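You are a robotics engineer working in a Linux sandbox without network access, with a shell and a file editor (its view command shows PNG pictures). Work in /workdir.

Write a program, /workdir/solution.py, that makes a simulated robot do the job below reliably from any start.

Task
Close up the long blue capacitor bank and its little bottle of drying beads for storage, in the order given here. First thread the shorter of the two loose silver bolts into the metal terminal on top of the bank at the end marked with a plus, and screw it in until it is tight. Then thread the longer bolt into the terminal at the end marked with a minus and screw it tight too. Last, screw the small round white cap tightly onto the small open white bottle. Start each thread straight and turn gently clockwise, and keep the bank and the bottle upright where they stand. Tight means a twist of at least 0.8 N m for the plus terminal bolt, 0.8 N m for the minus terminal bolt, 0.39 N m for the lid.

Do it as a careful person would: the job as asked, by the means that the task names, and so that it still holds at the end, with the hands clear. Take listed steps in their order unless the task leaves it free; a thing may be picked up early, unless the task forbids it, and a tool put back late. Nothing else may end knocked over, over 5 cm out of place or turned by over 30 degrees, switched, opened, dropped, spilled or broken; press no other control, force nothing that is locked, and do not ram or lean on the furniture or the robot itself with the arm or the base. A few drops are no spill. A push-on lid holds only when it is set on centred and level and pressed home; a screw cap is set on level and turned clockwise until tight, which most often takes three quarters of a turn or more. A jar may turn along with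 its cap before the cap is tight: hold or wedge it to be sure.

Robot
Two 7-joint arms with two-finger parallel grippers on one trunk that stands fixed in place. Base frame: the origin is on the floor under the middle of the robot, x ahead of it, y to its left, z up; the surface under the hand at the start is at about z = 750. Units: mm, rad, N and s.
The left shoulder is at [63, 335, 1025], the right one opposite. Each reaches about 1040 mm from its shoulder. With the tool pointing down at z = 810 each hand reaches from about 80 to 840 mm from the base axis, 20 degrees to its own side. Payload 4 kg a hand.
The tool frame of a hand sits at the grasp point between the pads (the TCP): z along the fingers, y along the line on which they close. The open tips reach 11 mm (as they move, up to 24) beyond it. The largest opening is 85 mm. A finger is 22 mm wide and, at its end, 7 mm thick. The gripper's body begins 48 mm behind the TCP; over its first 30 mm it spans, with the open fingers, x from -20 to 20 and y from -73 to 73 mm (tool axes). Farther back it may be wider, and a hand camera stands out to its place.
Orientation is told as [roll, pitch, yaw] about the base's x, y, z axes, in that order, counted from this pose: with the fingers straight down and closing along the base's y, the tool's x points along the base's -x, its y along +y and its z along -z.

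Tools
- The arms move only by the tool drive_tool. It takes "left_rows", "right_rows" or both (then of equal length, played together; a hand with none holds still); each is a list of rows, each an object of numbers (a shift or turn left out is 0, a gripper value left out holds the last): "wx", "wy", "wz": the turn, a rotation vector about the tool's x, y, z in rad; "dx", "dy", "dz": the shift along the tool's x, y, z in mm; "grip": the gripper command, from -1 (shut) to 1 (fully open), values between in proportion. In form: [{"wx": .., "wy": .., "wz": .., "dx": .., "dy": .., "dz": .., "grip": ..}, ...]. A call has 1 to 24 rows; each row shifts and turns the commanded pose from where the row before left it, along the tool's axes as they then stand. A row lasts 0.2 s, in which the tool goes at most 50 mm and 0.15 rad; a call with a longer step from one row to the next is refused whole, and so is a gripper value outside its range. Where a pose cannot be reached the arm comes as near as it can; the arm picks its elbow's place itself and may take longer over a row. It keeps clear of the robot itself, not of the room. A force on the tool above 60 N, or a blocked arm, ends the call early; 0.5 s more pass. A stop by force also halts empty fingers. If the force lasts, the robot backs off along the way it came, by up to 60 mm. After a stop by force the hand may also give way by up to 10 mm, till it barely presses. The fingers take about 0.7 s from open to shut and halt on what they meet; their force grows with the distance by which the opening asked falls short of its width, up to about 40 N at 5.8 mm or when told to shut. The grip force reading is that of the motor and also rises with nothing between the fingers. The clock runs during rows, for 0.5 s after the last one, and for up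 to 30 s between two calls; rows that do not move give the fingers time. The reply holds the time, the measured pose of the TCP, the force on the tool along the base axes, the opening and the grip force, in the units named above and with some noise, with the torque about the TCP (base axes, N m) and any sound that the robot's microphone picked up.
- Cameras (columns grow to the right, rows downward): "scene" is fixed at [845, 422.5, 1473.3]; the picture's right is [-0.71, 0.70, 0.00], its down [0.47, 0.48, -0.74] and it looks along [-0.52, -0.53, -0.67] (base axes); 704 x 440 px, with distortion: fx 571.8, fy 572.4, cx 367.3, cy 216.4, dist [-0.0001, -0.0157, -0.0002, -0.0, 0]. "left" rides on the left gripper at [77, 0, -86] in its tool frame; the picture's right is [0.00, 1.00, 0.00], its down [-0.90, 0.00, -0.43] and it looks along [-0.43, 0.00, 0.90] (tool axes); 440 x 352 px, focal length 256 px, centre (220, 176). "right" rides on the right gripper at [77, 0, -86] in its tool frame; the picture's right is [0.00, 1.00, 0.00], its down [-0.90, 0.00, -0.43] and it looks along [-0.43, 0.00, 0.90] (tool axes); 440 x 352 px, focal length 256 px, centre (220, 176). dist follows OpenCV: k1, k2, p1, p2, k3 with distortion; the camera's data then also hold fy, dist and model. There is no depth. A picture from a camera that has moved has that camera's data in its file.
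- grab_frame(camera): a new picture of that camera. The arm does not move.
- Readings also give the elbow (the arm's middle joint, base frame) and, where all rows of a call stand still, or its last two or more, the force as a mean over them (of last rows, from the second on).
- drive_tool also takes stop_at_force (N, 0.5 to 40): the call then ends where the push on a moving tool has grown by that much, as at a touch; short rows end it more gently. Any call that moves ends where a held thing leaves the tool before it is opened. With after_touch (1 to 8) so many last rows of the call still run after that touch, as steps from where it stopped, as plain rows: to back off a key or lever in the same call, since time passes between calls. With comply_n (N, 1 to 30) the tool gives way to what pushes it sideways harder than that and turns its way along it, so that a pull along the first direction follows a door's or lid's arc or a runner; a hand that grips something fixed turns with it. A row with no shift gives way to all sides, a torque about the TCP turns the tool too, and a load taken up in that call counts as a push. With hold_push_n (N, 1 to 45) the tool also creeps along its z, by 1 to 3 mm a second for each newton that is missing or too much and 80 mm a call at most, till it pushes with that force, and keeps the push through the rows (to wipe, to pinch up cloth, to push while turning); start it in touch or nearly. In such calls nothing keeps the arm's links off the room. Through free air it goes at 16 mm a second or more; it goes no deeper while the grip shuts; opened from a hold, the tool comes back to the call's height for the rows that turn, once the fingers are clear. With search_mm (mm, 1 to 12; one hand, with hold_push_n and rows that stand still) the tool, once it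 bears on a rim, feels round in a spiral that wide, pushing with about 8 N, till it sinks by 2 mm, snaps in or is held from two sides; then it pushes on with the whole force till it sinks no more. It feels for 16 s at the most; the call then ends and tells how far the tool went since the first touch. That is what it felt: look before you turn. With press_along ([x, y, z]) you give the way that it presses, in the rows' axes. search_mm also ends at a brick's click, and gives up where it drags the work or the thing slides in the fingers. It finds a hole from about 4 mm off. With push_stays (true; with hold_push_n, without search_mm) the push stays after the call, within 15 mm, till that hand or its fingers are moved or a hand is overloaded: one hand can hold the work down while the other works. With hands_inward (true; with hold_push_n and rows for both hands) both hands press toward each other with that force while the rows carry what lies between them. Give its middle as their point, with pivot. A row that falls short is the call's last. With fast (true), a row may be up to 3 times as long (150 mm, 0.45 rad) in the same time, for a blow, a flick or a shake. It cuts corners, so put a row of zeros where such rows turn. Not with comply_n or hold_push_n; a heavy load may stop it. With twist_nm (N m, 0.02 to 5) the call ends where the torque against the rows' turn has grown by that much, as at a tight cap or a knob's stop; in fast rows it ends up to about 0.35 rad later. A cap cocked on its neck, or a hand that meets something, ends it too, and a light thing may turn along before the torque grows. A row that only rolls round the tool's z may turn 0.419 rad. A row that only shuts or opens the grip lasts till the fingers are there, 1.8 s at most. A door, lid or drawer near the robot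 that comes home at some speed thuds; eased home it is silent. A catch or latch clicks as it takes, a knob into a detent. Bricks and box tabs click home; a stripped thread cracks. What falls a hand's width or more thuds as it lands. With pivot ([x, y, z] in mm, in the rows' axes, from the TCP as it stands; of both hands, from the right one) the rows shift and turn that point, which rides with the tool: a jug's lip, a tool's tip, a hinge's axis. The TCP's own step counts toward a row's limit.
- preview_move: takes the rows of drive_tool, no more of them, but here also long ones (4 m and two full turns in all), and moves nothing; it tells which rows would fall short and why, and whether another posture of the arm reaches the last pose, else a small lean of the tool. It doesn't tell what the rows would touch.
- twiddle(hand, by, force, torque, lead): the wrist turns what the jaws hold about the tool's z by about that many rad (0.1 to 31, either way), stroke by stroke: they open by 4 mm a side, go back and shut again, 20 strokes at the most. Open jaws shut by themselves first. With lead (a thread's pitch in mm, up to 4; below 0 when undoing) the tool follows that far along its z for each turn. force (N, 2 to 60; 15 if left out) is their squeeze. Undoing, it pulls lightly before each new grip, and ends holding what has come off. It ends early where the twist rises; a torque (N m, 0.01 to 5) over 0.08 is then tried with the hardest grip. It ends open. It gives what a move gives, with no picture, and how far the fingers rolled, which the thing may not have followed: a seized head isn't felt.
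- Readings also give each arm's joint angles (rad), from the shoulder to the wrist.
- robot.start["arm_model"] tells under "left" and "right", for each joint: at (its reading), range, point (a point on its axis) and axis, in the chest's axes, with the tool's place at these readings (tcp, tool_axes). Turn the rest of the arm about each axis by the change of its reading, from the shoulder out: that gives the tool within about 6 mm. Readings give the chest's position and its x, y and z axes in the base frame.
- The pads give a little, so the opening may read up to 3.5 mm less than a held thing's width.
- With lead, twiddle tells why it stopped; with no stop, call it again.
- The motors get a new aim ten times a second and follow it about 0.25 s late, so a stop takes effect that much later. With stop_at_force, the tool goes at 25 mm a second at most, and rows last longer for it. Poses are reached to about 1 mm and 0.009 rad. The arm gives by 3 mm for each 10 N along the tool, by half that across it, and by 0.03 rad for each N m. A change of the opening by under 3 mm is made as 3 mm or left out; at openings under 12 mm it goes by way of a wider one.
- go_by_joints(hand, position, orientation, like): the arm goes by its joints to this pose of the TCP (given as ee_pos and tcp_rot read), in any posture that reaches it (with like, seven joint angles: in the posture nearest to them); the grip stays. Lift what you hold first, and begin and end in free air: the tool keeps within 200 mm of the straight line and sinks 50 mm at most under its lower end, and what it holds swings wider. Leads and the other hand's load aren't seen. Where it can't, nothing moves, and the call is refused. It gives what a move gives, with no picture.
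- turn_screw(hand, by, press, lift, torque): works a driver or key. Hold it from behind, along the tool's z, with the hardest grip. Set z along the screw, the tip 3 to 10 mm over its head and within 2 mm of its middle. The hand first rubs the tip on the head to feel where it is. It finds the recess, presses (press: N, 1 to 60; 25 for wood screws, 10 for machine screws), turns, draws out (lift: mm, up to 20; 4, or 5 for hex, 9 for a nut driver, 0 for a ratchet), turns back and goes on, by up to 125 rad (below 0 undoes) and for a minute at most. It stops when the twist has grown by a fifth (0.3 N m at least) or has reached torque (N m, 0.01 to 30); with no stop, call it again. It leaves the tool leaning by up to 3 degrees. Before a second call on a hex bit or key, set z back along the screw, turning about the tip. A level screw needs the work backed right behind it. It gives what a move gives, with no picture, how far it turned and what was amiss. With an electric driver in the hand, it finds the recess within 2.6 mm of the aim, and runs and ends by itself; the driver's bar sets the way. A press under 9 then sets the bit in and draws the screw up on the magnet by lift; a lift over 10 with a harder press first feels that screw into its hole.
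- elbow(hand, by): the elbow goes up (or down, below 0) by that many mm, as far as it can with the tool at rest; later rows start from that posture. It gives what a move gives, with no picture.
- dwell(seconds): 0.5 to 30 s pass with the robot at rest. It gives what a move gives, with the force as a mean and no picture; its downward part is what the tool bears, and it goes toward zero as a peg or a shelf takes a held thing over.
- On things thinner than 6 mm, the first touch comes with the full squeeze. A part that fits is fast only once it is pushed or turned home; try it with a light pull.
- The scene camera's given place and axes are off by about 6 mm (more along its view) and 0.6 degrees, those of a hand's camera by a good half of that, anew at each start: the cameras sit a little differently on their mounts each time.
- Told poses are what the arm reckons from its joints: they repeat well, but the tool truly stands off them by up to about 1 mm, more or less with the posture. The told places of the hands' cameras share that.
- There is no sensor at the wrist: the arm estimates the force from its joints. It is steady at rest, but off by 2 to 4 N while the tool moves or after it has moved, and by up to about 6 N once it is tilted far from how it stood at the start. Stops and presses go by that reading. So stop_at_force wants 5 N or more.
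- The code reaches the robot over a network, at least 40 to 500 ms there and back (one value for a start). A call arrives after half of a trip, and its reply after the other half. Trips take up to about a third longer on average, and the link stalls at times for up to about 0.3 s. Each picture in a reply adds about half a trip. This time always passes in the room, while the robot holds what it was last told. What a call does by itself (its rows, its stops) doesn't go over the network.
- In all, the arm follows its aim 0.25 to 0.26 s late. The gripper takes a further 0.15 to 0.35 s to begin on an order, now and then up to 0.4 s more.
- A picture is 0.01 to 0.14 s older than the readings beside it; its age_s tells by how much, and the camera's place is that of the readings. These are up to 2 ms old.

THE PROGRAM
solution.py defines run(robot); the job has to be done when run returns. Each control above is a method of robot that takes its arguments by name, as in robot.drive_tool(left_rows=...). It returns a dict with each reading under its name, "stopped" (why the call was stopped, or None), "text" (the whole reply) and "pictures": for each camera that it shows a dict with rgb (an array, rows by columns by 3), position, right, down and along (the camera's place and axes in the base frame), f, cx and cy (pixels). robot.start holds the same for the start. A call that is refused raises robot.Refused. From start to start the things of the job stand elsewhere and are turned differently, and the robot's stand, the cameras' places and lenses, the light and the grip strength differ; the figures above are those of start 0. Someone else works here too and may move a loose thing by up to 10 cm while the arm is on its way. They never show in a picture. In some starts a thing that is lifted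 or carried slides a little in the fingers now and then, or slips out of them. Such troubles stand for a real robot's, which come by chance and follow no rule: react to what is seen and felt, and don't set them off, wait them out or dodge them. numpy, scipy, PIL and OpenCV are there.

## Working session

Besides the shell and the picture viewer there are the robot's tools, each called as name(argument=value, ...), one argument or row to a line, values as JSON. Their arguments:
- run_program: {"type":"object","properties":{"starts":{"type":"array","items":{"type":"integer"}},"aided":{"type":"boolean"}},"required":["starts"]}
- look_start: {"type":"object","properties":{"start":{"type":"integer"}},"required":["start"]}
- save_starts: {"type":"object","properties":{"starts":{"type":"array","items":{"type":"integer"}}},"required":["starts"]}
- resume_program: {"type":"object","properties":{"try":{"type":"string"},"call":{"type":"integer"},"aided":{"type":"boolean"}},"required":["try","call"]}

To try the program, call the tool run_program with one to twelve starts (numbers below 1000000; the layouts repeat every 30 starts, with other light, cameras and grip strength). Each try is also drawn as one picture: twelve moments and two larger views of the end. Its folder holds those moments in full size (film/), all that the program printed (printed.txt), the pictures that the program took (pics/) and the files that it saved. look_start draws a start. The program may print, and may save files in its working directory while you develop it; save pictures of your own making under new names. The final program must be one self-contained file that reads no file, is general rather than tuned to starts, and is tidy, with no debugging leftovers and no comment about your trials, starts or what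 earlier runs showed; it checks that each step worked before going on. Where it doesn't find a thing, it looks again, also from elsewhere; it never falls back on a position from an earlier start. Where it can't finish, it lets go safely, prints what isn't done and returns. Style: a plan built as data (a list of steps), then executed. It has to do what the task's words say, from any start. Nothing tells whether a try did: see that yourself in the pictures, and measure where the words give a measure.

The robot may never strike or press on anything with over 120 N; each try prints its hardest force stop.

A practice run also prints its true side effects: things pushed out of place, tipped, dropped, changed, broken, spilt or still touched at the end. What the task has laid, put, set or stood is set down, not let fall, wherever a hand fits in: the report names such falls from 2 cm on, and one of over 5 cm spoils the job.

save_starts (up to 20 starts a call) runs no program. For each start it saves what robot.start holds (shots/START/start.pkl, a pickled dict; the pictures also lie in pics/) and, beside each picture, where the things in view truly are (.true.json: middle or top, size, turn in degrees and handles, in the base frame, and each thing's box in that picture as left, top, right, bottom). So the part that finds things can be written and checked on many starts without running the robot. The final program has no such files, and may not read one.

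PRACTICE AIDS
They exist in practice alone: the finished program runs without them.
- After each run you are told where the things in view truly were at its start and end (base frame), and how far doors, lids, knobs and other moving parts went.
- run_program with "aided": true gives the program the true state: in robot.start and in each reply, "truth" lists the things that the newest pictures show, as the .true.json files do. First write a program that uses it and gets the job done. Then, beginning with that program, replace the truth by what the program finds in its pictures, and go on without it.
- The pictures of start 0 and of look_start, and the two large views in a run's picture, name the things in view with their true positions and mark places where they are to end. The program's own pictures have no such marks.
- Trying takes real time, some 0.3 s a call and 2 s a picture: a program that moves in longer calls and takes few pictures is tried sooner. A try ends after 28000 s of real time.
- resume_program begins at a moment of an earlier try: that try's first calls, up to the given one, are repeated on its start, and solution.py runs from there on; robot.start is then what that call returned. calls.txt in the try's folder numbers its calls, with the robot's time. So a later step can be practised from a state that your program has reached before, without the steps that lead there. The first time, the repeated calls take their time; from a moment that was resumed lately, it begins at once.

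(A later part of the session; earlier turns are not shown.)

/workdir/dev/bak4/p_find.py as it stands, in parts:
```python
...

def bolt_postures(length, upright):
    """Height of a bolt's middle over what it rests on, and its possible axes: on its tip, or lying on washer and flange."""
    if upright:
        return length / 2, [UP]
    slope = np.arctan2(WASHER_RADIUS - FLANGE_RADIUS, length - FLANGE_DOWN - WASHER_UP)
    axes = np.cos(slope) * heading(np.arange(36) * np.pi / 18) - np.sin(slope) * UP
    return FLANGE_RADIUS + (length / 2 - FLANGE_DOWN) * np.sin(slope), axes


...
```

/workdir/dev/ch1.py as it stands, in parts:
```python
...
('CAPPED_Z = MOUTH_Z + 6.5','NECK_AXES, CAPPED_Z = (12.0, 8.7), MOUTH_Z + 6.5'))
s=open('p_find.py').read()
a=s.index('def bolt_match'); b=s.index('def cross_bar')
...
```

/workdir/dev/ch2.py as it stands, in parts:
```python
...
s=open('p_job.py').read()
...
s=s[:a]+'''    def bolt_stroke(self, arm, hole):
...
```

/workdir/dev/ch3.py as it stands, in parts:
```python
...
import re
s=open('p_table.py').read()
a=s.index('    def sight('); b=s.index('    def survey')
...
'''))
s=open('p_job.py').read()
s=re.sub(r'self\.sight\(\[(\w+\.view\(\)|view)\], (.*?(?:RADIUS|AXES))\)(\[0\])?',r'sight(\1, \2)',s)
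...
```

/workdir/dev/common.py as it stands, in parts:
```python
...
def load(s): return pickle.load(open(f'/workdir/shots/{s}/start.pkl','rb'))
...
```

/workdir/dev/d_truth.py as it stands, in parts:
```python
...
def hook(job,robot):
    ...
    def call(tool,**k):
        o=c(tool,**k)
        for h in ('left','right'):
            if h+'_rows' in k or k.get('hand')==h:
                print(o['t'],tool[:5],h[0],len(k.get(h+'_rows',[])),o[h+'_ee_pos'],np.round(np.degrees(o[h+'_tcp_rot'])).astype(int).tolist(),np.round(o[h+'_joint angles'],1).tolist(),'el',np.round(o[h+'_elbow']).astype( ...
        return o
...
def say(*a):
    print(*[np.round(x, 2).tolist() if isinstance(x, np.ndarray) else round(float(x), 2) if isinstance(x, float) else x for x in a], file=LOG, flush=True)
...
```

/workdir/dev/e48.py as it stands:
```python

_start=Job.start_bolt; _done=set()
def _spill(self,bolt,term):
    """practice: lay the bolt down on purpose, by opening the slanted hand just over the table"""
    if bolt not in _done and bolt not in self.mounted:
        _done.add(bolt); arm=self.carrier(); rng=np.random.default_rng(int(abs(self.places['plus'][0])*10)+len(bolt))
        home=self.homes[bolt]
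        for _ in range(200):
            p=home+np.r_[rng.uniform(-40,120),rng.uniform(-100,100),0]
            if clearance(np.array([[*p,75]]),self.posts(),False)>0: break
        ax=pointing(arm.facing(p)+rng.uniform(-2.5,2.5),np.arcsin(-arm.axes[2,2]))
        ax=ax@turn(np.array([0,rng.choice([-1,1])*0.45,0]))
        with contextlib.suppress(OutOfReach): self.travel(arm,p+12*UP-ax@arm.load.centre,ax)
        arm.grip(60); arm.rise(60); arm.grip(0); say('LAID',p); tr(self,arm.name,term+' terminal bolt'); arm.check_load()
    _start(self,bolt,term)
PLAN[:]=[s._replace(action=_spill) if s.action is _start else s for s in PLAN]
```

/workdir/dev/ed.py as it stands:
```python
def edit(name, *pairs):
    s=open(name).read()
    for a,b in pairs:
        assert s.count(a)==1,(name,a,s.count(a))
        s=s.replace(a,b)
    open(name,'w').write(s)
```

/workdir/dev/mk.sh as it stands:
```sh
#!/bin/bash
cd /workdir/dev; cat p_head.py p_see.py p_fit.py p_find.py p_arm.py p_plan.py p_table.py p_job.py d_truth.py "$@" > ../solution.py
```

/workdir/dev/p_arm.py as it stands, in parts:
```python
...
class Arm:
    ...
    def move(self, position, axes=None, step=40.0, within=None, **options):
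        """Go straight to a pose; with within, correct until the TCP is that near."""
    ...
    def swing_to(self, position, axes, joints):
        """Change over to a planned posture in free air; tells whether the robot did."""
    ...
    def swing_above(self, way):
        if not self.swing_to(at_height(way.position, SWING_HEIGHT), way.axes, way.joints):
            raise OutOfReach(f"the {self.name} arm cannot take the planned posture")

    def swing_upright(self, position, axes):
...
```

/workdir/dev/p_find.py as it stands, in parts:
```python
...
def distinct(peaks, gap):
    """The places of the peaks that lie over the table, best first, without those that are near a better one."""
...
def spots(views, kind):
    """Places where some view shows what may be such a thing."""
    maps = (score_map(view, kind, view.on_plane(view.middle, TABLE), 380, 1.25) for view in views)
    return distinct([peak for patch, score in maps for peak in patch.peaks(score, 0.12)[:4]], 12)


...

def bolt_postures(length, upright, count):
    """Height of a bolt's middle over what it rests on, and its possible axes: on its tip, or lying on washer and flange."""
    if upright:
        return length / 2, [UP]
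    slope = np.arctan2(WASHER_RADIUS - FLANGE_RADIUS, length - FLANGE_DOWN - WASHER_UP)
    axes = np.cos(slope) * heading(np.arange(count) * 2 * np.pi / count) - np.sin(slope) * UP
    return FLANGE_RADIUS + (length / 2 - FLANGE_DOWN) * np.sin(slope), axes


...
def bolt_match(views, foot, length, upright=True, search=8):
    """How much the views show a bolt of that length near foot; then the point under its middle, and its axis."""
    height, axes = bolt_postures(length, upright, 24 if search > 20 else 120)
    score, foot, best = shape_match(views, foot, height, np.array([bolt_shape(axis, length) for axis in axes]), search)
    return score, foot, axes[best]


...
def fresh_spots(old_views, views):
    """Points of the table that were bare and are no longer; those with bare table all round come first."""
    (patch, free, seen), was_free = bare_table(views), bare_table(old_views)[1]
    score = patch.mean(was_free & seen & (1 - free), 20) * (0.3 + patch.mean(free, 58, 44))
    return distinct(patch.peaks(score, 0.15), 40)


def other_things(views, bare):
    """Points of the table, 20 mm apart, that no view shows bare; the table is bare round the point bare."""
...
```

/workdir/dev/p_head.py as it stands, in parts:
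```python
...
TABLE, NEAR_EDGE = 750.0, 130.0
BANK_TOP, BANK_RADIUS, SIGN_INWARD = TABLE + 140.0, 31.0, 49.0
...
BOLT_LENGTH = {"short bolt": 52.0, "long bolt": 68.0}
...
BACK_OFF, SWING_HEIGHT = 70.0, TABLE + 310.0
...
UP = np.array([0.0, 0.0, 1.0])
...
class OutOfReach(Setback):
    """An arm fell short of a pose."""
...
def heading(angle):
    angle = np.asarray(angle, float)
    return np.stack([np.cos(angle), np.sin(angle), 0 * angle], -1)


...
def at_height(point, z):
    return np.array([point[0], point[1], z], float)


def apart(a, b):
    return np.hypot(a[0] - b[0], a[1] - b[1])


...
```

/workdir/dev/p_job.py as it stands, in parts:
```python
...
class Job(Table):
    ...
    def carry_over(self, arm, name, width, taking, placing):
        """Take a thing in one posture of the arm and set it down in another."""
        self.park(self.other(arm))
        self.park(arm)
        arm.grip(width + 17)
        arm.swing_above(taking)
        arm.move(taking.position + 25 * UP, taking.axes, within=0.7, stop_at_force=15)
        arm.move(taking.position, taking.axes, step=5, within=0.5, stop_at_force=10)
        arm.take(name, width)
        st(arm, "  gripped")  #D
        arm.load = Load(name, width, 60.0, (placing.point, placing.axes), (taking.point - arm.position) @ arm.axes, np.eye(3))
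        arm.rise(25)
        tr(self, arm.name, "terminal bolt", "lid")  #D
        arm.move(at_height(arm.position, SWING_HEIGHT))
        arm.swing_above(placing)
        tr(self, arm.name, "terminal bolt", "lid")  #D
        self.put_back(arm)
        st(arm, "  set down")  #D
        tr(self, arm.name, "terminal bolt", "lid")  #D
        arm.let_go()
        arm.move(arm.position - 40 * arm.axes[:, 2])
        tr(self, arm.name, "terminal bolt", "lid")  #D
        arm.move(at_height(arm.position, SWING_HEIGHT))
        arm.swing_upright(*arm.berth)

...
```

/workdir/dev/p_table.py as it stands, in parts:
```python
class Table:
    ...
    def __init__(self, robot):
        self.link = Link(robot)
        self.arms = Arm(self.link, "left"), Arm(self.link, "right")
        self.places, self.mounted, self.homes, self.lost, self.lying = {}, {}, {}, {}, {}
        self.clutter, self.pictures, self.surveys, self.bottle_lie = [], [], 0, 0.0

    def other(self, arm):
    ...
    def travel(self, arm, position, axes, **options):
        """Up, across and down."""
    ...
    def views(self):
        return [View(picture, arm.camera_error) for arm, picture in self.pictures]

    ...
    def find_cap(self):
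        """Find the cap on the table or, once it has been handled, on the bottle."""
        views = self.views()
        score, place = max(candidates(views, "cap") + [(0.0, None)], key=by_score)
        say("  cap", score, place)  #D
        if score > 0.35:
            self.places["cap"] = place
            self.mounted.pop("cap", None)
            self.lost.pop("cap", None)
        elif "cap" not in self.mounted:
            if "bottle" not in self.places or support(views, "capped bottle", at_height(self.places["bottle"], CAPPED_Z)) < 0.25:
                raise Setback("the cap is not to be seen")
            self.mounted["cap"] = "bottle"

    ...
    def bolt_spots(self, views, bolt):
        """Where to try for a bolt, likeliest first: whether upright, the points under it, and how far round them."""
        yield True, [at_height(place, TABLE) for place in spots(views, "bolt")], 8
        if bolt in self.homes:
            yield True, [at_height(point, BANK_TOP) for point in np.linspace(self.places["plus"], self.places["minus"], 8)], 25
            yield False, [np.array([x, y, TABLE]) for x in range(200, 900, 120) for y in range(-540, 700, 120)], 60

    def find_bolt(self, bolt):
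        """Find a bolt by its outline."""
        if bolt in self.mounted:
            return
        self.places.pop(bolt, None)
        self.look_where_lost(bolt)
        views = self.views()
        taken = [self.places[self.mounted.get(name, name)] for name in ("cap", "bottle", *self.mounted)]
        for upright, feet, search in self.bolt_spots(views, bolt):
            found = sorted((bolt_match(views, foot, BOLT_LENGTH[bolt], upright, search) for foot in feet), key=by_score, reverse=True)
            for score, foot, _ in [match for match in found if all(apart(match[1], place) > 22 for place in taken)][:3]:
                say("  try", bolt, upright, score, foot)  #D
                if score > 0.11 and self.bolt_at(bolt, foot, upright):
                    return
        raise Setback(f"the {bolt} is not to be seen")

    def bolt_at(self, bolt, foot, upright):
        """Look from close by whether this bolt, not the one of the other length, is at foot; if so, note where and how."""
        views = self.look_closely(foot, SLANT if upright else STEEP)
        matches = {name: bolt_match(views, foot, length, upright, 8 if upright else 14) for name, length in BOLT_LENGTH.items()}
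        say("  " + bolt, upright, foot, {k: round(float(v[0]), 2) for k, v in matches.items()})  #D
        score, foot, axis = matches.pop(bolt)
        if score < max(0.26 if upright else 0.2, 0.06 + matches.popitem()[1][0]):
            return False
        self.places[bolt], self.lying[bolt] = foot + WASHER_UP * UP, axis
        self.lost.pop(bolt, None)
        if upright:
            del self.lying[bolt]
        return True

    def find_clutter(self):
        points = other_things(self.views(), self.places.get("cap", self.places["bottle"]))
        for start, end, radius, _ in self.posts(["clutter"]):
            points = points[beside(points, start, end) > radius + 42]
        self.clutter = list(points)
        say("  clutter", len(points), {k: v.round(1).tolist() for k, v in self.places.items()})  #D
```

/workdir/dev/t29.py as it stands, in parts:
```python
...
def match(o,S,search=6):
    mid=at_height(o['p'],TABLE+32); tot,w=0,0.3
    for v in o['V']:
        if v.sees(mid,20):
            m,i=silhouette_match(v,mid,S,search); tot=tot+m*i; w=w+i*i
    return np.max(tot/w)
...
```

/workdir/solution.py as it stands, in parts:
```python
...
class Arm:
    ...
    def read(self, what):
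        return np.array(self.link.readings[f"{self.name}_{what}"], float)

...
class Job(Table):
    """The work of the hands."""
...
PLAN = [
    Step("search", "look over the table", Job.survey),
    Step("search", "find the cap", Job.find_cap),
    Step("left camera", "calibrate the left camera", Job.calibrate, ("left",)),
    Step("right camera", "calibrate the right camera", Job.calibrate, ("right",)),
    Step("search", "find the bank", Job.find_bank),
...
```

```bash
cd /workdir/dev; python - <<'E'
from ed import edit
edit('p_find.py',
('''def bolt_postures(length, upright, count):''','''def bolt_postures(length, upright):'''),
('''heading(np.arange(count) * 2 * np.pi / count)''','''heading(np.arange(120) * np.pi / 60)'''),
('''bolt_postures(length, upright, 24 if search > 20 else 120)''','''bolt_postures(length, upright)'''))
edit('p_table.py',
('''        self.clutter, self.pictures, self.surveys, self.bottle_lie = [], [], 0, 0.0
''','''        self.clutter, self.pictures, self.first_views, self.surveys, self.bottle_lie = [], [], None, 0, 0.0
'''),
('''        """Where to try for a bolt, likeliest first: whether upright, the points under it, and how far round them."""
        yield True, [at_height(place, TABLE) for place in spots(views, "bolt")], 8
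        if bolt in self.homes:
            yield True, [at_height(point, BANK_TOP) for point in np.linspace(self.places["plus"], self.places["minus"], 8)], 25
            yield False, [np.array([x, y, TABLE]) for x in range(200, 900, 120) for y in range(-540, 700, 120)], 60
''','''        """Whether it would stand there, and the points to try for a bolt: on the table and, once it has been handled, elsewhere."""
        def ranked(points, z, search):
            found = [bolt_match(views, at_height(point, z), BOLT_LENGTH[bolt], search=search)[:2] for point in points]
            return distinct([match for match in found if match[0] > 0.11], 12)

        yield True, ranked(spots(views, "bolt"), TABLE, 8)
        if bolt in self.homes:
            yield False, fresh_spots(self.first_views, views)
            yield True, ranked(np.linspace(self.places["plus"], self.places["minus"], 8), BANK_TOP, 25)
'''),
('''        views = self.views()
        taken = [self.places[self.mounted.get(name, name)] for name in ("cap", "bottle", *self.mounted)]
        for upright, feet, search in self.bolt_spots(views, bolt):
            found = sorted((bolt_match(views, foot, BOLT_LENGTH[bolt], upright, search) for foot in feet), key=by_score, reverse=True)
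            for score, foot, _ in [match for match in found if all(apart(match[1], place) > 22 for place in taken)][:3]:
                say("  try", bolt, upright, score, foot)  #D
                if score > 0.11 and self.bolt_at(bolt, foot, upright):
                    return
''','''        taken = [self.places[self.mounted.get(name, name)] for name in ("cap", "bottle", *self.mounted)]
        for upright, feet in self.bolt_spots(self.views(), bolt):
            for foot in [foot for foot in feet if all(apart(foot, place) > 22 for place in taken)][:4]:
                if self.bolt_at(bolt, foot, upright):
                    return
'''),
('''8 if upright else 14)''','''8 if upright else 28)'''),
('''max(0.26 if upright else 0.2, 0.06''','''max(0.23, 0.06'''),
('''        points = other_things(self.views(), self.places.get("cap", self.places["bottle"]))
''','''        self.first_views = self.first_views or self.views()
        points = other_things(self.views(), self.places.get("cap", self.places["bottle"]))
'''))
edit('p_job.py',
('''        arm.swing_above(taking)
''','''        if not arm.swing_above(taking):
            raise OutOfReach(f"the {arm.name} arm cannot take the planned posture")
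'''))
edit('p_arm.py',
('''        if not self.swing_to(at_height(way.position, SWING_HEIGHT), way.axes, way.joints):
            raise OutOfReach(f"the {self.name} arm cannot take the planned posture")
''','''        return self.swing_to(at_height(way.position, SWING_HEIGHT), way.axes, way.joints)
'''))
edit('e48.py',('[[*p,75]]','[[*p,120]]'),('range(200)','range(2000)'),('rng.uniform(-100,100)','rng.uniform(-150,150)'),("self.travel(arm,p+12*UP-ax@arm.load.centre,ax)","self.travel(arm,p+60*UP-ax@arm.load.centre,ax); arm.move(p+20*UP-ax@arm.load.centre,ax,stop_at_force=15)"))
edit('d_truth.py',("        o=c(tool,**k)\n        for h in ('left','right'):\n","        try: o=c(tool,**k)\n        except Setback as e: print('REFUSED',tool,k if tool!='drive_tool' else '',str(e)[:400],file=f,flush=True); raise\n        for h in ('left','right'):\n"))
E
grep -h "bolt False\|bolt True" ../runs/048_start23[145]/log.txt | cut -c1-120 | head -50; grep -h "passed its limit" -B1 ../runs/048_start23[1245]/trace.txt | cut -c1-200
```

```text
  try long bolt True 0.41 [380.34, 30.36, 750.0]
  long bolt True [380.34, 30.36, 750.0] {'short bolt': 0.2, 'long bolt': 0.45}
  try short bolt True 0.43 [380.51, -129.35, 750.0]
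  short bolt True [380.51, -129.35, 750.0] {'short bolt': 0.44, 'long bolt': 0.18}
  try long bolt True 0.42 [380.71, 30.76, 750.0]
  long bolt True [380.71, 30.76, 750.0] {'short bolt': 0.2, 'long bolt': 0.41}
  try short bolt True 0.32 [380.11, -129.08, 750.0]
  short bolt True [380.11, -129.08, 750.0] {'short bolt': 0.44, 'long bolt': 0.18}
  try long bolt True 0.21 [725.52, 153.11, 750.0]
  long bolt True [725.52, 153.11, 750.0] {'short bolt': 0.07, 'long bolt': 0.05}
  try long bolt True 0.15 [711.21, 203.09, 750.0]
  long bolt True [711.21, 203.09, 750.0] {'short bolt': 0.03, 'long bolt': 0.09}
  try long bolt True 0.13 [716.43, 216.9, 750.0]
  long bolt True [716.43, 216.9, 750.0] {'short bolt': 0.03, 'long bolt': 0.07}
  try long bolt True 0.14 [494.76, 73.1, 890.0]
  long bolt True [494.76, 73.1, 890.0] {'short bolt': 0.1, 'long bolt': 0.04}
  try long bolt True 0.09 [595.06, -186.68, 890.0]
  try long bolt True 0.04 [562.55, -102.07, 890.0]
  try long bolt False 0.2 [714.97, 293.1, 750.0]
  long bolt False [714.97, 293.1, 750.0] {'short bolt': 0.17, 'long bolt': 0.19}
  try long bolt False 0.2 [519.86, -254.14, 750.0]
  long bolt False [519.86, -254.14, 750.0] {'short bolt': 0.16, 'long bolt': 0.23}
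  try long bolt True 0.49 [728.13, 164.93, 750.0]
  long bolt True [728.13, 164.93, 750.0] {'short bolt': 0.17, 'long bolt': 0.02}
  try long bolt True 0.25 [716.85, 213.15, 750.0]
  long bolt True [716.85, 213.15, 750.0] {'short bolt': 0.05, 'long bolt': 0.08}
  try long bolt True 0.1 [332.72, -0.22, 750.0]
  try long bolt True 0.15 [496.3, 74.59, 890.0]
  long bolt True [496.3, 74.59, 890.0] {'short bolt': 0.09, 'long bolt': 0.09}
  try long bolt True 0.07 [557.45, -146.55, 890.0]
  try long bolt True 0.04 [578.4, -202.78, 890.0]
  try long bolt False 0.27 [716.66, 295.76, 750.0]
  long bolt False [716.66, 295.76, 750.0] {'short bolt': 0.17, 'long bolt': 0.18}
  try long bolt False 0.19 [317.17, -22.19, 750.0]
  long bolt False [317.17, -22.19, 750.0] {'short bolt': 0.11, 'long bolt': 0.25}
  try long bolt True 0.39 [379.22, 31.31, 750.0]
  long bolt True [379.22, 31.31, 750.0] {'short bolt': 0.17, 'long bolt': 0.4}
  try long bolt True 0.49 [430.21, -70.94, 750.0]
  long bolt True [430.21, -70.94, 750.0] {'short bolt': 0.24, 'long bolt': 0.55}
  try short bolt True 0.38 [430.17, -230.63, 750.0]
  short bolt True [430.17, -230.63, 750.0] {'short bolt': 0.43, 'long bolt': 0.15}
  try long bolt True 0.4 [430.31, -70.39, 750.0]
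  long bolt True [430.31, -70.39, 750.0] {'short bolt': 0.22, 'long bolt': 0.52}
  try short bolt True 0.23 [431.65, -228.97, 750.0]
  short bolt True [431.65, -228.97, 750.0] {'short bolt': 0.42, 'long bolt': 0.15}
  try long bolt True 0.13 [637.28, -114.21, 750.0]
  long bolt True [637.28, -114.21, 750.0] {'short bolt': 0.0, 'long bolt': 0.01}
  try long bolt True 0.09 [550.76, -379.44, 750.0]
  try long bolt True 0.08 [398.14, -10.67, 750.0]
  try long bolt True 0.11 [602.91, -289.37, 890.0]
289.6 drive r 6 [400.4, -64.4, 972.3] [0, -25, -124] [0.6, 0.7, -0.3, 1.2, 0.3, 1.7, 0.1] el [289, -189, 1349] F [-0.5, 0.2, 1.3] 16.8  
291.4 drive r 6 [401.2, -66.4, 839.6] [0, -25, -123] [0.6, 0.9, -0.3, 1.4, 0.3, 1.4, 0.0] el [331, -167, 1302] F [-0.1, -0.4, 2.1] 16.8 stopped in row 6 (right hand): the force on the tool passed its 
--
286.2 drive l 5 [374.7, -90.0, 973.7] [0, 60, 121] [0.1, 0.5, -0.9, 2.4, 2.9, 0.7, -2.6] el [264, 311, 1392] F [-2.3, 3.8, -3.7] 16.8  
287.7 drive l 6 [371.1, -86.1, 908.1] [-4, 63, 118] [0.2, 0.9, -0.9, 2.5, 2.9, 1.1, -2.3] el [383, 279, 1289] F [-3.1, 4.1, -1.1] 17.2 stopped in row 4 (left hand): the force on the tool passed its li
--
318.8 drive r 5 [497.8, -183.7, 973.2] [0, -26, 177] [0.1, 0.8, -0.4, 1.1, 0.1, 1.7, -0.4] el [353, -319, 1327] F [1.1, -2.2, 0.9] 16.3  
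320.9 drive r 6 [499.8, -183.4, 845.9] [-1, -23, 177] [0.0, 0.9, -0.4, 1.3, 0.1, 1.4, -0.4] el [384, -321, 1293] F [0.7, -0.1, 1.4] 16.3 stopped in row 6 (right hand): the force on the tool passed its
--
1333.1 drive r 2 [388.0, -16.9, 840.5] [1, -21, -147] [0.7, 0.8, 0.0, 1.4, -0.1, 1.3, -0.1] el [289, -125, 1312] F [10.4, 8.6, 57.0] 16.8  
1334.1 drive r 2 [386.8, -16.4, 842.0] [1, -20, -147] [0.8, 0.8, 0.0, 1.4, -0.1, 1.3, -0.1] el [286, -126, 1315] F [-1.9, 0.2, 8.0] 16.8 stopped in row 2 (right hand): the force on the tool passed its
```

```bash
cd /workdir/dev; cat >> e48.py <<'E'
PLAN[:]=[s for s in PLAN if s.stage!='cap' and s.action not in (Job.tighten_bolt,)]
E
./mk.sh e48.py; python -c "import ast;ast.parse(open('../solution.py').read())"
```

```text
(no output)
```

run_program(
  starts=[230,232,233,234,236,238],
  aided=true,
)

```text
start 230: the program ran to its end; ended at 1295 s after 462 calls; force stops 0; side effects: minus bolt tipped; picture: runs/049_start230/film.png
truly, at the start (base frame, mm): supercapacitor bank middle [574.0, -140.0, 821.0], turned -98.0 degrees; silica gel bottle middle [377.0, 322.0, 782.0], turned -8.0 degrees; plus terminal bolt middle [430.0, -180.0, 776.0], turned 90.0 degrees; plus terminal nut middle [430.0, -180.0, 765.0], turned to 90.0 degrees (shut 0.0, open 7862.0); plus terminal washer middle [430.0, -180.0, 758.0], slid to -0.2 (shut 0.0, open 27.0); minus terminal bolt middle [430.0, -20.0, 784.0], turned 90.0 degrees; minus terminal nut middle [430.0, -20.0, 765.0], turned to 90.0 degrees (shut 0.0, open 12470.0); minus terminal washer middle [430.0, -20.0, 758.0], slid to -0.2 (shut 0.0, open 43.0); lid middle [420.0, 120.0, 756.0], turned 90.0 degrees
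truly, at the end (base frame, mm): supercapacitor bank middle [574.0, -140.0, 821.0], turned -98.0 degrees; silica gel bottle middle [377.0, 322.0, 782.0], turned -8.0 degrees; black box lid middle [676.0, -584.0, 813.0], turned 105.0 degrees; pen pot middle [645.0, 570.0, 799.0], turned 90.0 degrees; black storage box middle [676.0, -584.0, 789.0], turned 105.0 degrees; disc case lid middle [678.0, -590.0, 760.0], turned to -0.0 degrees (shut 0.0, open 175.0); clear disc case middle [678.0, -590.0, 754.0], turned 105.0 degrees; steel parts dish middle [700.0, 345.0, 771.0], turned 90.0 degrees
truly, parts that move: plus terminal nut turns from 0 (shut) to 7862 (open) degrees: 90 at the start, 90 to 90 on the way, 90 at the end; plus terminal washer slides from 0 (shut) to 27 (open) mm: -0.2 at the start, -0.2 to 0 on the way, -0.1 at the end; minus terminal nut turns from 0 (shut) to 12470 (open) degrees: 90 at the start, 90 to 90 on the way, 90 at the end; minus terminal washer slides from 0 (shut) to 43 (open) mm: -0.2 at the start, -0.2 to 0 on the way, 0 at the end; disc case lid turns from 0 (shut) to 175 (open) degrees: -0 at the start, -0 to -0 on the way, -0 at the end; black probe-end clip lever turns from 0 (shut) to 38 (open) degrees: 3.1 at the start, 3.1 to 3.1 on the way, 3.1 at the end; minus spring washer slides from 0 (shut) to 44 (open) mm: 0.3 at the start, 0.3 to 0.3 on the way, 0.3 at the end; red probe-end clip lever turns from 0 (shut) to 38 (open) degrees: 3.4 at the start, 3.4 to 3.4 on the way, 3.4 at the end
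Could not thread the short bolt into the plus terminal: the short bolt slipped from the fingers.
Could not thread the long bolt into the minus terminal: the long bolt slipped from the fingers.
Could not find the cap: the cap is not to be seen.
Could not find the cap: the cap is not to be seen.
Could not find the cap: the cap is not to be seen.
Could not find the cap: the cap is not to be seen.
Could not find the cap: the cap is not to be seen.
Not done: find the cap; find the bank; find the bottle; find the long bolt; find the short bolt; note what else is on the table; stand the short bolt up if it lies; stand the long bolt up if it lies; pick up the long bolt; thread the long bolt into the minus terminal; screw the long bolt in.

start 232: the program ran to its end; ended at 2028 s after 808 calls; force stops 0; side effects: plus bolt tipped; picture: runs/049_start232/film.png
truly, at the start (base frame, mm): supercapacitor bank middle [402.0, -132.0, 821.0], turned -95.0 degrees; silica gel bottle middle [399.0, 238.0, 782.0], turned 130.0 degrees; minus terminal bolt middle [330.0, -20.0, 784.0], turned 90.0 degrees; plus terminal bolt middle [330.0, -180.0, 776.0], turned 90.0 degrees; minus terminal nut middle [330.0, -20.0, 765.0], turned to 90.0 degrees (shut 0.0, open 12470.0); lid middle [320.0, 120.0, 756.0], turned 90.0 degrees; plus terminal washer middle [330.0, -180.0, 758.0], slid to -0.2 (shut 0.0, open 27.0); minus terminal washer middle [330.0, -20.0, 758.0], slid to -0.2 (shut 0.0, open 43.0); insulating tape middle [570.0, 150.0, 759.0], turned 90.0 degrees; steel parts dish middle [600.0, 345.0, 771.0], turned 90.0 degrees
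truly, at the end (base frame, mm): supercapacitor bank middle [396.0, -132.0, 821.0], turned -99.0 degrees; silica gel bottle middle [399.0, 238.0, 782.0], turned 130.0 degrees; black box lid middle [576.0, -584.0, 813.0], turned 105.0 degrees; pen pot middle [545.0, 570.0, 799.0], turned 90.0 degrees; black storage box middle [576.0, -584.0, 789.0], turned 105.0 degrees; disc case lid middle [578.0, -590.0, 760.0], turned to -0.0 degrees (shut 0.0, open 175.0); clear disc case middle [578.0, -590.0, 754.0], turned 105.0 degrees; yellow duster middle [702.0, 537.0, 751.0], its own corners [[805.0, 437.0, 751.0], [804.0, 634.0, 751.0], [606.0, 634.0, 751.0], [607.0, 437.0, 752.0]], 100% lying open; steel parts dish middle [600.0, 345.0, 771.0], turned 90.0 degrees; red test probe middle [722.0, -453.0, 758.0], turned 89.0 degrees; black test probe middle [678.0, -393.0, 756.0], turned 57.0 degrees; black probe lead middle [722.0, -443.0, 754.0]
truly, parts that move: minus terminal nut turns from 0 (shut) to 12470 (open) degrees: 90 at the start, 90 to 90 on the way, 90 at the end; plus terminal washer slides from 0 (shut) to 27 (open) mm: -0.2 at the start, -0.2 to 0 on the way, 0 at the end; minus terminal washer slides from 0 (shut) to 43 (open) mm: -0.2 at the start, -0.2 to -0.2 on the way, -0.2 at the end; disc case lid turns from 0 (shut) to 175 (open) degrees: -0 at the start, -0 to -0 on the way, -0 at the end; power strip switch turns from -11 (shut) to 11 (open) degrees: -11 at the start, -11 to -11 on the way, -11 at the end; black probe-end clip lever turns from 0 (shut) to 38 (open) degrees: 3.1 at the start, 3.1 to 3.1 on the way, 3.1 at the end; multimeter range dial turns from 0 (shut) to 180 (open) degrees: 54 at the start, 54 to 54 on the way, 54 at the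 end; multimeter hold button slides from 0 (shut) to 2 (open) mm: -0 at the start, -0 to -0 on the way, -0 at the end
Could not thread the short bolt into the plus terminal: the left hand was stopped in row 2 (left hand): the force on the tool changed by as much as was asked; the commanded pose now lies on the row's line, as far along as the tool got.
Could not find the short bolt: the short bolt is not to be seen.
Could not find the short bolt: the short bolt is not to be seen.
Could not thread the short bolt into the plus terminal: the thread did not catch.
Could not find the short bolt: the short bolt is not to be seen.
Could not find the short bolt: the short bolt is not to be seen.
Could not find the short bolt: the short bolt is not to be seen.
Not done: find the short bolt; note what else is on the table; stand the short bolt up if it lies; stand the long bolt up if it lies; pick up the short bolt; thread the short bolt into the plus terminal; screw the short bolt in; pick up the long bolt; thread the long bolt into the minus terminal; screw the long bolt in.

start 233: the program ran to its end; ended at 1400 s after 588 calls; force stops 0; side effects: none; picture: runs/049_start233/film.png
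truly, at the start (base frame, mm): supercapacitor bank middle [550.0, -137.0, 821.0], turned 96.0 degrees; silica gel bottle middle [400.0, 419.0, 782.0], turned -18.0 degrees; minus terminal bolt middle [380.0, -20.0, 784.0], turned 90.0 degrees; plus terminal bolt middle [380.0, -180.0, 776.0], turned 90.0 degrees; minus terminal nut middle [380.0, -20.0, 765.0], turned to 90.0 degrees (shut 0.0, open 12470.0); minus terminal washer middle [380.0, -20.0, 758.0], slid to -0.2 (shut 0.0, open 43.0); plus terminal nut middle [380.0, -180.0, 765.0], turned to 90.0 degrees (shut 0.0, open 7862.0); plus terminal washer middle [380.0, -180.0, 758.0], slid to -0.2 (shut 0.0, open 27.0); lid middle [370.0, 120.0, 756.0], turned 90.0 degrees
truly, at the end (base frame, mm): supercapacitor bank middle [551.0, -136.0, 821.0], turned 96.0 degrees; silica gel bottle middle [400.0, 419.0, 782.0], turned -18.0 degrees; minus terminal bolt middle [533.0, 30.0, 919.0], turned 77.0 degrees; minus terminal nut middle [533.0, 30.0, 900.0], turned to 90.0 degrees (shut 0.0, open 12470.0); minus spring washer middle [533.0, 30.0, 896.0], slid to 0.3 (shut 0.0, open 44.0); minus terminal washer middle [533.0, 30.0, 894.0], slid to -0.1 (shut 0.0, open 43.0); insulating tape middle [620.0, 150.0, 759.0], turned 90.0 degrees; black box lid middle [626.0, -584.0, 813.0], turned 105.0 degrees; lid middle [370.0, 120.0, 756.0], turned 90.0 degrees; black storage box middle [626.0, -584.0, 789.0], turned 105.0 degrees; plus terminal bolt middle [566.0, -294.0, 911.0], turned 63.0 degrees; disc case lid middle [628.0, -590.0, 760.0], turned to -0.0 degrees (shut 0.0, open 175.0); plus terminal nut middle [566.0, -294.0, 900.0], turned to 90.0 degrees (shut 0.0, open 7862.0); clear disc case middle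 [628.0, -590.0, 754.0], turned 105.0 degrees; plus terminal washer middle [566.0, -294.0, 894.0], slid to -0.1 (shut 0.0, open 27.0); steel parts dish middle [650.0, 345.0, 771.0], turned 90.0 degrees
truly, parts that move: minus terminal nut turns from 0 (shut) to 12470 (open) degrees: 90 at the start, 90 to 90 on the way, 90 at the end; minus terminal washer slides from 0 (shut) to 43 (open) mm: -0.2 at the start, -0.2 to 0 on the way, -0.1 at the end; plus terminal nut turns from 0 (shut) to 7862 (open) degrees: 90 at the start, 90 to 90 on the way, 90 at the end; plus terminal washer slides from 0 (shut) to 27 (open) mm: -0.2 at the start, -0.2 to 0 on the way, -0.1 at the end; disc case lid turns from 0 (shut) to 175 (open) degrees: -0 at the start, -0 to -0 on the way, -0 at the end; multimeter range dial turns from 0 (shut) to 180 (open) degrees: 54 at the start, 54 to 54 on the way, 54 at the end; minus spring washer slides from 0 (shut) to 44 (open) mm: 0.3 at the start, 0.3 to 0.3 on the way, 0.3 at the end; multimeter hold button slides from 0 (shut) to 2 (open) mm: -0 at the start, -0 to -0 on the way, -0 at the end
Could not thread the short bolt into the plus terminal: the short bolt slipped from the fingers.
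Could not thread the long bolt into the minus terminal: the long bolt slipped from the fingers.
Both bolts and the cap are screwed on.

start 234: the program ran to its end; ended at 1597 s after 581 calls; force stops 0; side effects: none; picture: runs/049_start234/film.png
truly, at the start (base frame, mm): supercapacitor bank middle [632.0, -206.0, 821.0], turned 71.0 degrees; silica gel bottle middle [495.0, 333.0, 782.0], turned 98.0 degrees; plus terminal bolt middle [430.0, -230.0, 776.0], turned 90.0 degrees; minus terminal bolt middle [430.0, -70.0, 784.0], turned 90.0 degrees; plus terminal nut middle [430.0, -230.0, 765.0], turned to 90.0 degrees (shut 0.0, open 7862.0); plus terminal washer middle [430.0, -230.0, 758.0], slid to -0.2 (shut 0.0, open 27.0); minus terminal nut middle [430.0, -70.0, 765.0], turned to 90.0 degrees (shut 0.0, open 12470.0); minus terminal washer middle [430.0, -70.0, 758.0], slid to -0.2 (shut 0.0, open 43.0); lid middle [420.0, 70.0, 756.0], turned 90.0 degrees
truly, at the end (base frame, mm): supercapacitor bank middle [632.0, -206.0, 821.0], turned 71.0 degrees; silica gel bottle middle [495.0, 333.0, 782.0], turned 98.0 degrees; minus terminal bolt middle [686.0, -48.0, 919.0], turned 29.0 degrees; minus terminal nut middle [686.0, -48.0, 900.0], turned to 90.0 degrees (shut 0.0, open 12470.0); minus terminal washer middle [686.0, -48.0, 894.0], slid to -0.1 (shut 0.0, open 43.0); nine-volt battery middle [780.0, 65.0, 774.0], turned 100.0 degrees; insulating tape middle [670.0, 100.0, 759.0], turned 90.0 degrees; plus terminal bolt middle [579.0, -356.0, 911.0], turned -122.0 degrees; plus terminal nut middle [579.0, -356.0, 900.0], turned to 90.0 degrees (shut 0.0, open 7862.0); plus terminal washer middle [579.0, -356.0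, 894.0], slid to -0.1 (shut 0.0, open 27.0); multimeter range dial middle [856.0, -287.0, 784.0], turned to 54.0 degrees (shut 0.0, open 180.0); multimeter middle [839.0, -285.0, 766.0], turned 83.0 degrees; black clip lead middle [913.0, -193.0, 752.0]; black banana plug middle [899.0, -282.0, 783.0], turned 83.0 degrees; lid middle [420.0, 70.0, 756.0], turned 90.0 degrees; red banana plug middle [896.0, -301.0, 783.0], turned 83.0 degrees
truly, parts that move: plus terminal nut turns from 0 (shut) to 7862 (open) degrees: 90 at the start, 90 to 90 on the way, 90 at the end; plus terminal washer slides from 0 (shut) to 27 (open) mm: -0.2 at the start, -0.2 to 0 on the way, -0.1 at the end; minus terminal nut turns from 0 (shut) to 12470 (open) degrees: 90 at the start, 90 to 90 on the way, 90 at the end; minus terminal washer slides from 0 (shut) to 43 (open) mm: -0.2 at the start, -0.2 to 0 on the way, -0.1 at the end; disc case lid turns from 0 (shut) to 175 (open) degrees: -0 at the start, -0 to -0 on the way, -0 at the end; black probe-end clip lever turns from 0 (shut) to 38 (open) degrees: 3.1 at the start, 3.1 to 3.1 on the way, 3.1 at the end; multimeter range dial turns from 0 (shut) to 180 (open) degrees: 54 at the start, 54 to 54 on the way, 54 at the end; minus spring washer slides from 0 (shut) to 44 (open) mm: 0.3 at the start, 0.3 to 0.3 on the way, 0.3 at the end
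Could not thread the short bolt into the plus terminal: the short bolt slipped from the fingers.
Could not thread the long bolt into the minus terminal: the long bolt slipped from the fingers.
Both bolts and the cap are screwed on.

start 236: the program ran to its end; ended at 1415 s after 591 calls; force stops 0; side effects: none; picture: runs/049_start236/film.png
truly, at the start (base frame, mm): supercapacitor bank middle [512.0, -103.0, 821.0], turned 101.0 degrees; silica gel bottle middle [348.0, 341.0, 782.0], turned 140.0 degrees; plus terminal bolt middle [330.0, -130.0, 776.0], turned 90.0 degrees; minus terminal bolt middle [330.0, 30.0, 784.0], turned 90.0 degrees; plus terminal nut middle [330.0, -130.0, 765.0], turned to 90.0 degrees (shut 0.0, open 7862.0); plus terminal washer middle [330.0, -130.0, 758.0], slid to -0.2 (shut 0.0, open 27.0); minus terminal nut middle [330.0, 30.0, 765.0], turned to 90.0 degrees (shut 0.0, open 12470.0); minus terminal washer middle [330.0, 30.0, 758.0], slid to -0.2 (shut 0.0, open 43.0); lid middle [320.0, 170.0, 756.0], turned 90.0 degrees; insulating tape middle [570.0, 200.0, 759.0], turned 90.0 degrees
truly, at the end (base frame, mm): supercapacitor bank middle [512.0, -103.0, 821.0], turned 101.0 degrees; silica gel bottle middle [348.0, 341.0, 782.0], turned 140.0 degrees; minus terminal bolt middle [479.0, 61.0, 919.0], turned -36.0 degrees; minus terminal nut middle [479.0, 61.0, 900.0], turned to 90.0 degrees (shut 0.0, open 12470.0); minus spring washer middle [479.0, 61.0, 896.0], slid to 0.3 (shut 0.0, open 44.0); minus terminal washer middle [479.0, 61.0, 894.0], slid to -0.1 (shut 0.0, open 43.0); black box lid middle [576.0, -534.0, 813.0], turned 105.0 degrees; insulating tape middle [570.0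, 200.0, 759.0], turned 90.0 degrees; black storage box middle [576.0, -534.0, 789.0], turned 105.0 degrees; lid middle [320.0, 170.0, 756.0], turned 90.0 degrees; nine-volt battery middle [680.0, 165.0, 774.0], turned 100.0 degrees; disc case lid middle [578.0, -540.0, 760.0], turned to -0.0 degrees (shut 0.0, open 175.0); blank disc middle [664.0, -670.0, 811.0], turned -150.0 degrees; blank disc middle [664.0, -670.0, 809.0], turned 170.0 degrees; blank disc middle [664.0, -670.0, 807.0], turned 90.0 degrees; clear disc case middle [578.0, -540.0, 754.0], turned 105.0 degrees
truly, parts that move: plus terminal nut turns from 0 (shut) to 7862 (open) degrees: 90 at the start, 90 to 90 on the way, 90 at the end; plus terminal washer slides from 0 (shut) to 27 (open) mm: -0.2 at the start, -0.2 to 0 on the way, -0.1 at the end; minus terminal nut turns from 0 (shut) to 12470 (open) degrees: 90 at the start, 90 to 90 on the way, 90 at the end; minus terminal washer slides from 0 (shut) to 43 (open) mm: -0.2 at the start, -0.2 to 0 on the way, -0.1 at the end; disc case lid turns from 0 (shut) to 175 (open) degrees: -0 at the start, -0 to -0 on the way, -0 at the end; black probe-end clip lever turns from 0 (shut) to 38 (open) degrees: 3.1 at the start, 3.1 to 3.1 on the way, 3.1 at the end; red probe-end clip lever turns from 0 (shut) to 38 (open) degrees: 3.4 at the start, 3.4 to 3.4 on the way, 3.4 at the end; multimeter range dial turns from 0 (shut) to 180 (open) degrees: 54 at the start, 54 to 54 on the way, 54 at the end
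Could not thread the short bolt into the plus terminal: the short bolt slipped from the fingers.
Could not thread the long bolt into the minus terminal: the long bolt slipped from the fingers.
Both bolts and the cap are screwed on.

start 238: the program ran to its end; ended at 2864 s after 1189 calls; force stops 0; side effects: minus bolt tipped; picture: runs/049_start238/film.png
truly, at the start (base frame, mm): supercapacitor bank middle [581.0, -121.0, 821.0], turned 106.0 degrees; silica gel bottle middle [348.0, 330.0, 782.0], turned 153.0 degrees; minus terminal bolt middle [380.0, -20.0, 784.0], turned 90.0 degrees; plus terminal bolt middle [380.0, -180.0, 776.0], turned 90.0 degrees; lid middle [370.0, 120.0, 756.0], turned 90.0 degrees; plus terminal nut middle [380.0, -180.0, 765.0], turned to 90.0 degrees (shut 0.0, open 7862.0); minus terminal nut middle [380.0, -20.0, 765.0], turned to 90.0 degrees (shut 0.0, open 12470.0); plus terminal washer middle [380.0, -180.0, 758.0], slid to -0.2 (shut 0.0, open 27.0); minus terminal washer middle [380.0, -20.0, 758.0], slid to -0.2 (shut 0.0, open 43.0); insulating tape middle [620.0, 150.0, 759.0], turned 90.0 degrees
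truly, at the end (base frame, mm): supercapacitor bank middle [582.0, -121.0, 821.0], turned 106.0 degrees; silica gel bottle middle [348.0, 330.0, 782.0], turned 153.0 degrees; black box lid middle [626.0, -584.0, 813.0], turned 105.0 degrees; black storage box middle [626.0, -584.0, 789.0], turned 105.0 degrees; disc case lid middle [628.0, -590.0, 760.0], turned to -0.0 degrees (shut 0.0, open 175.0); clear disc case middle [628.0, -590.0, 754.0], turned 105.0 degrees; plus terminal bolt middle [624.0, -274.0, 911.0], turned 80.0 degrees; plus terminal nut middle [624.0, -274.0, 900.0], turned to 90.0 degrees (shut 0.0, open 7862.0); plus terminal washer middle [624.0, -274.0, 894.0], slid to -0.1 (shut 0.0, open 27.0); black test probe middle [728.0, -393.0, 756.0], turned 57.0 degrees; black probe lead middle [772.0, -443.0, 754.0]
truly, parts that move: plus terminal nut turns from 0 (shut) to 7862 (open) degrees: 90 at the start, 90 to 90 on the way, 90 at the end; minus terminal nut turns from 0 (shut) to 12470 (open) degrees: 90 at the start, 90 to 90 on the way, 90 at the end; plus terminal washer slides from 0 (shut) to 27 (open) mm: -0.2 at the start, -0.2 to -0.1 on the way, -0.1 at the end; minus terminal washer slides from 0 (shut) to 43 (open) mm: -0.2 at the start, -0.2 to 0 on the way, 0 at the end; disc case lid turns from 0 (shut) to 175 (open) degrees: -0 at the start, -0 to -0 on the way, -0 at the end; black probe-end clip lever turns from 0 (shut) to 38 (open) degrees: 3.1 at the start, 3.1 to 3.1 on the way, 3.1 at the end; multimeter hold button slides from 0 (shut) to 2 (open) mm: -0 at the start, -0 to -0 on the way, -0 at the end; red probe-end clip lever turns from 0 (shut) to 38 (open) degrees: 3.4 at the start, 3.4 to 3.4 on the way, 3.4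 at the end
Could not thread the short bolt into the plus terminal: the short bolt slipped from the fingers.
Could not thread the long bolt into the minus terminal: the right hand was stopped in row 1 (right hand): the force on the tool changed by as much as was asked; the commanded pose now lies on the row's line, as far along as the tool got.
Could not thread the long bolt into the minus terminal: the right hand was stopped in row 9 (right hand): the held thing left the tool; the commanded pose is now the measured one.
Could not stand the long bolt up if it lies: the long bolt did not stay as it was set down.
Could not thread the long bolt into the minus terminal: the right hand was stopped in row 5 (right hand): the held thing left the tool; the commanded pose is now the measured one.
Could not stand the long bolt up if it lies: the long bolt did not stay as it was set down.
Could not stand the long bolt up if it lies: the long bolt slipped from the fingers.
Could not find the long bolt: the long bolt is not to be seen.
Could not find the long bolt: the long bolt is not to be seen.
Could not find the long bolt: the long bolt is not to be seen.
Could not find the long bolt: the long bolt is not to be seen.
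Could not find the long bolt: the long bolt is not to be seen.
Not done: find the long bolt; find the short bolt; note what else is on the table; stand the short bolt up if it lies; stand the long bolt up if it lies; pick up the long bolt; thread the long bolt into the minus terminal; screw the long bolt in.
```

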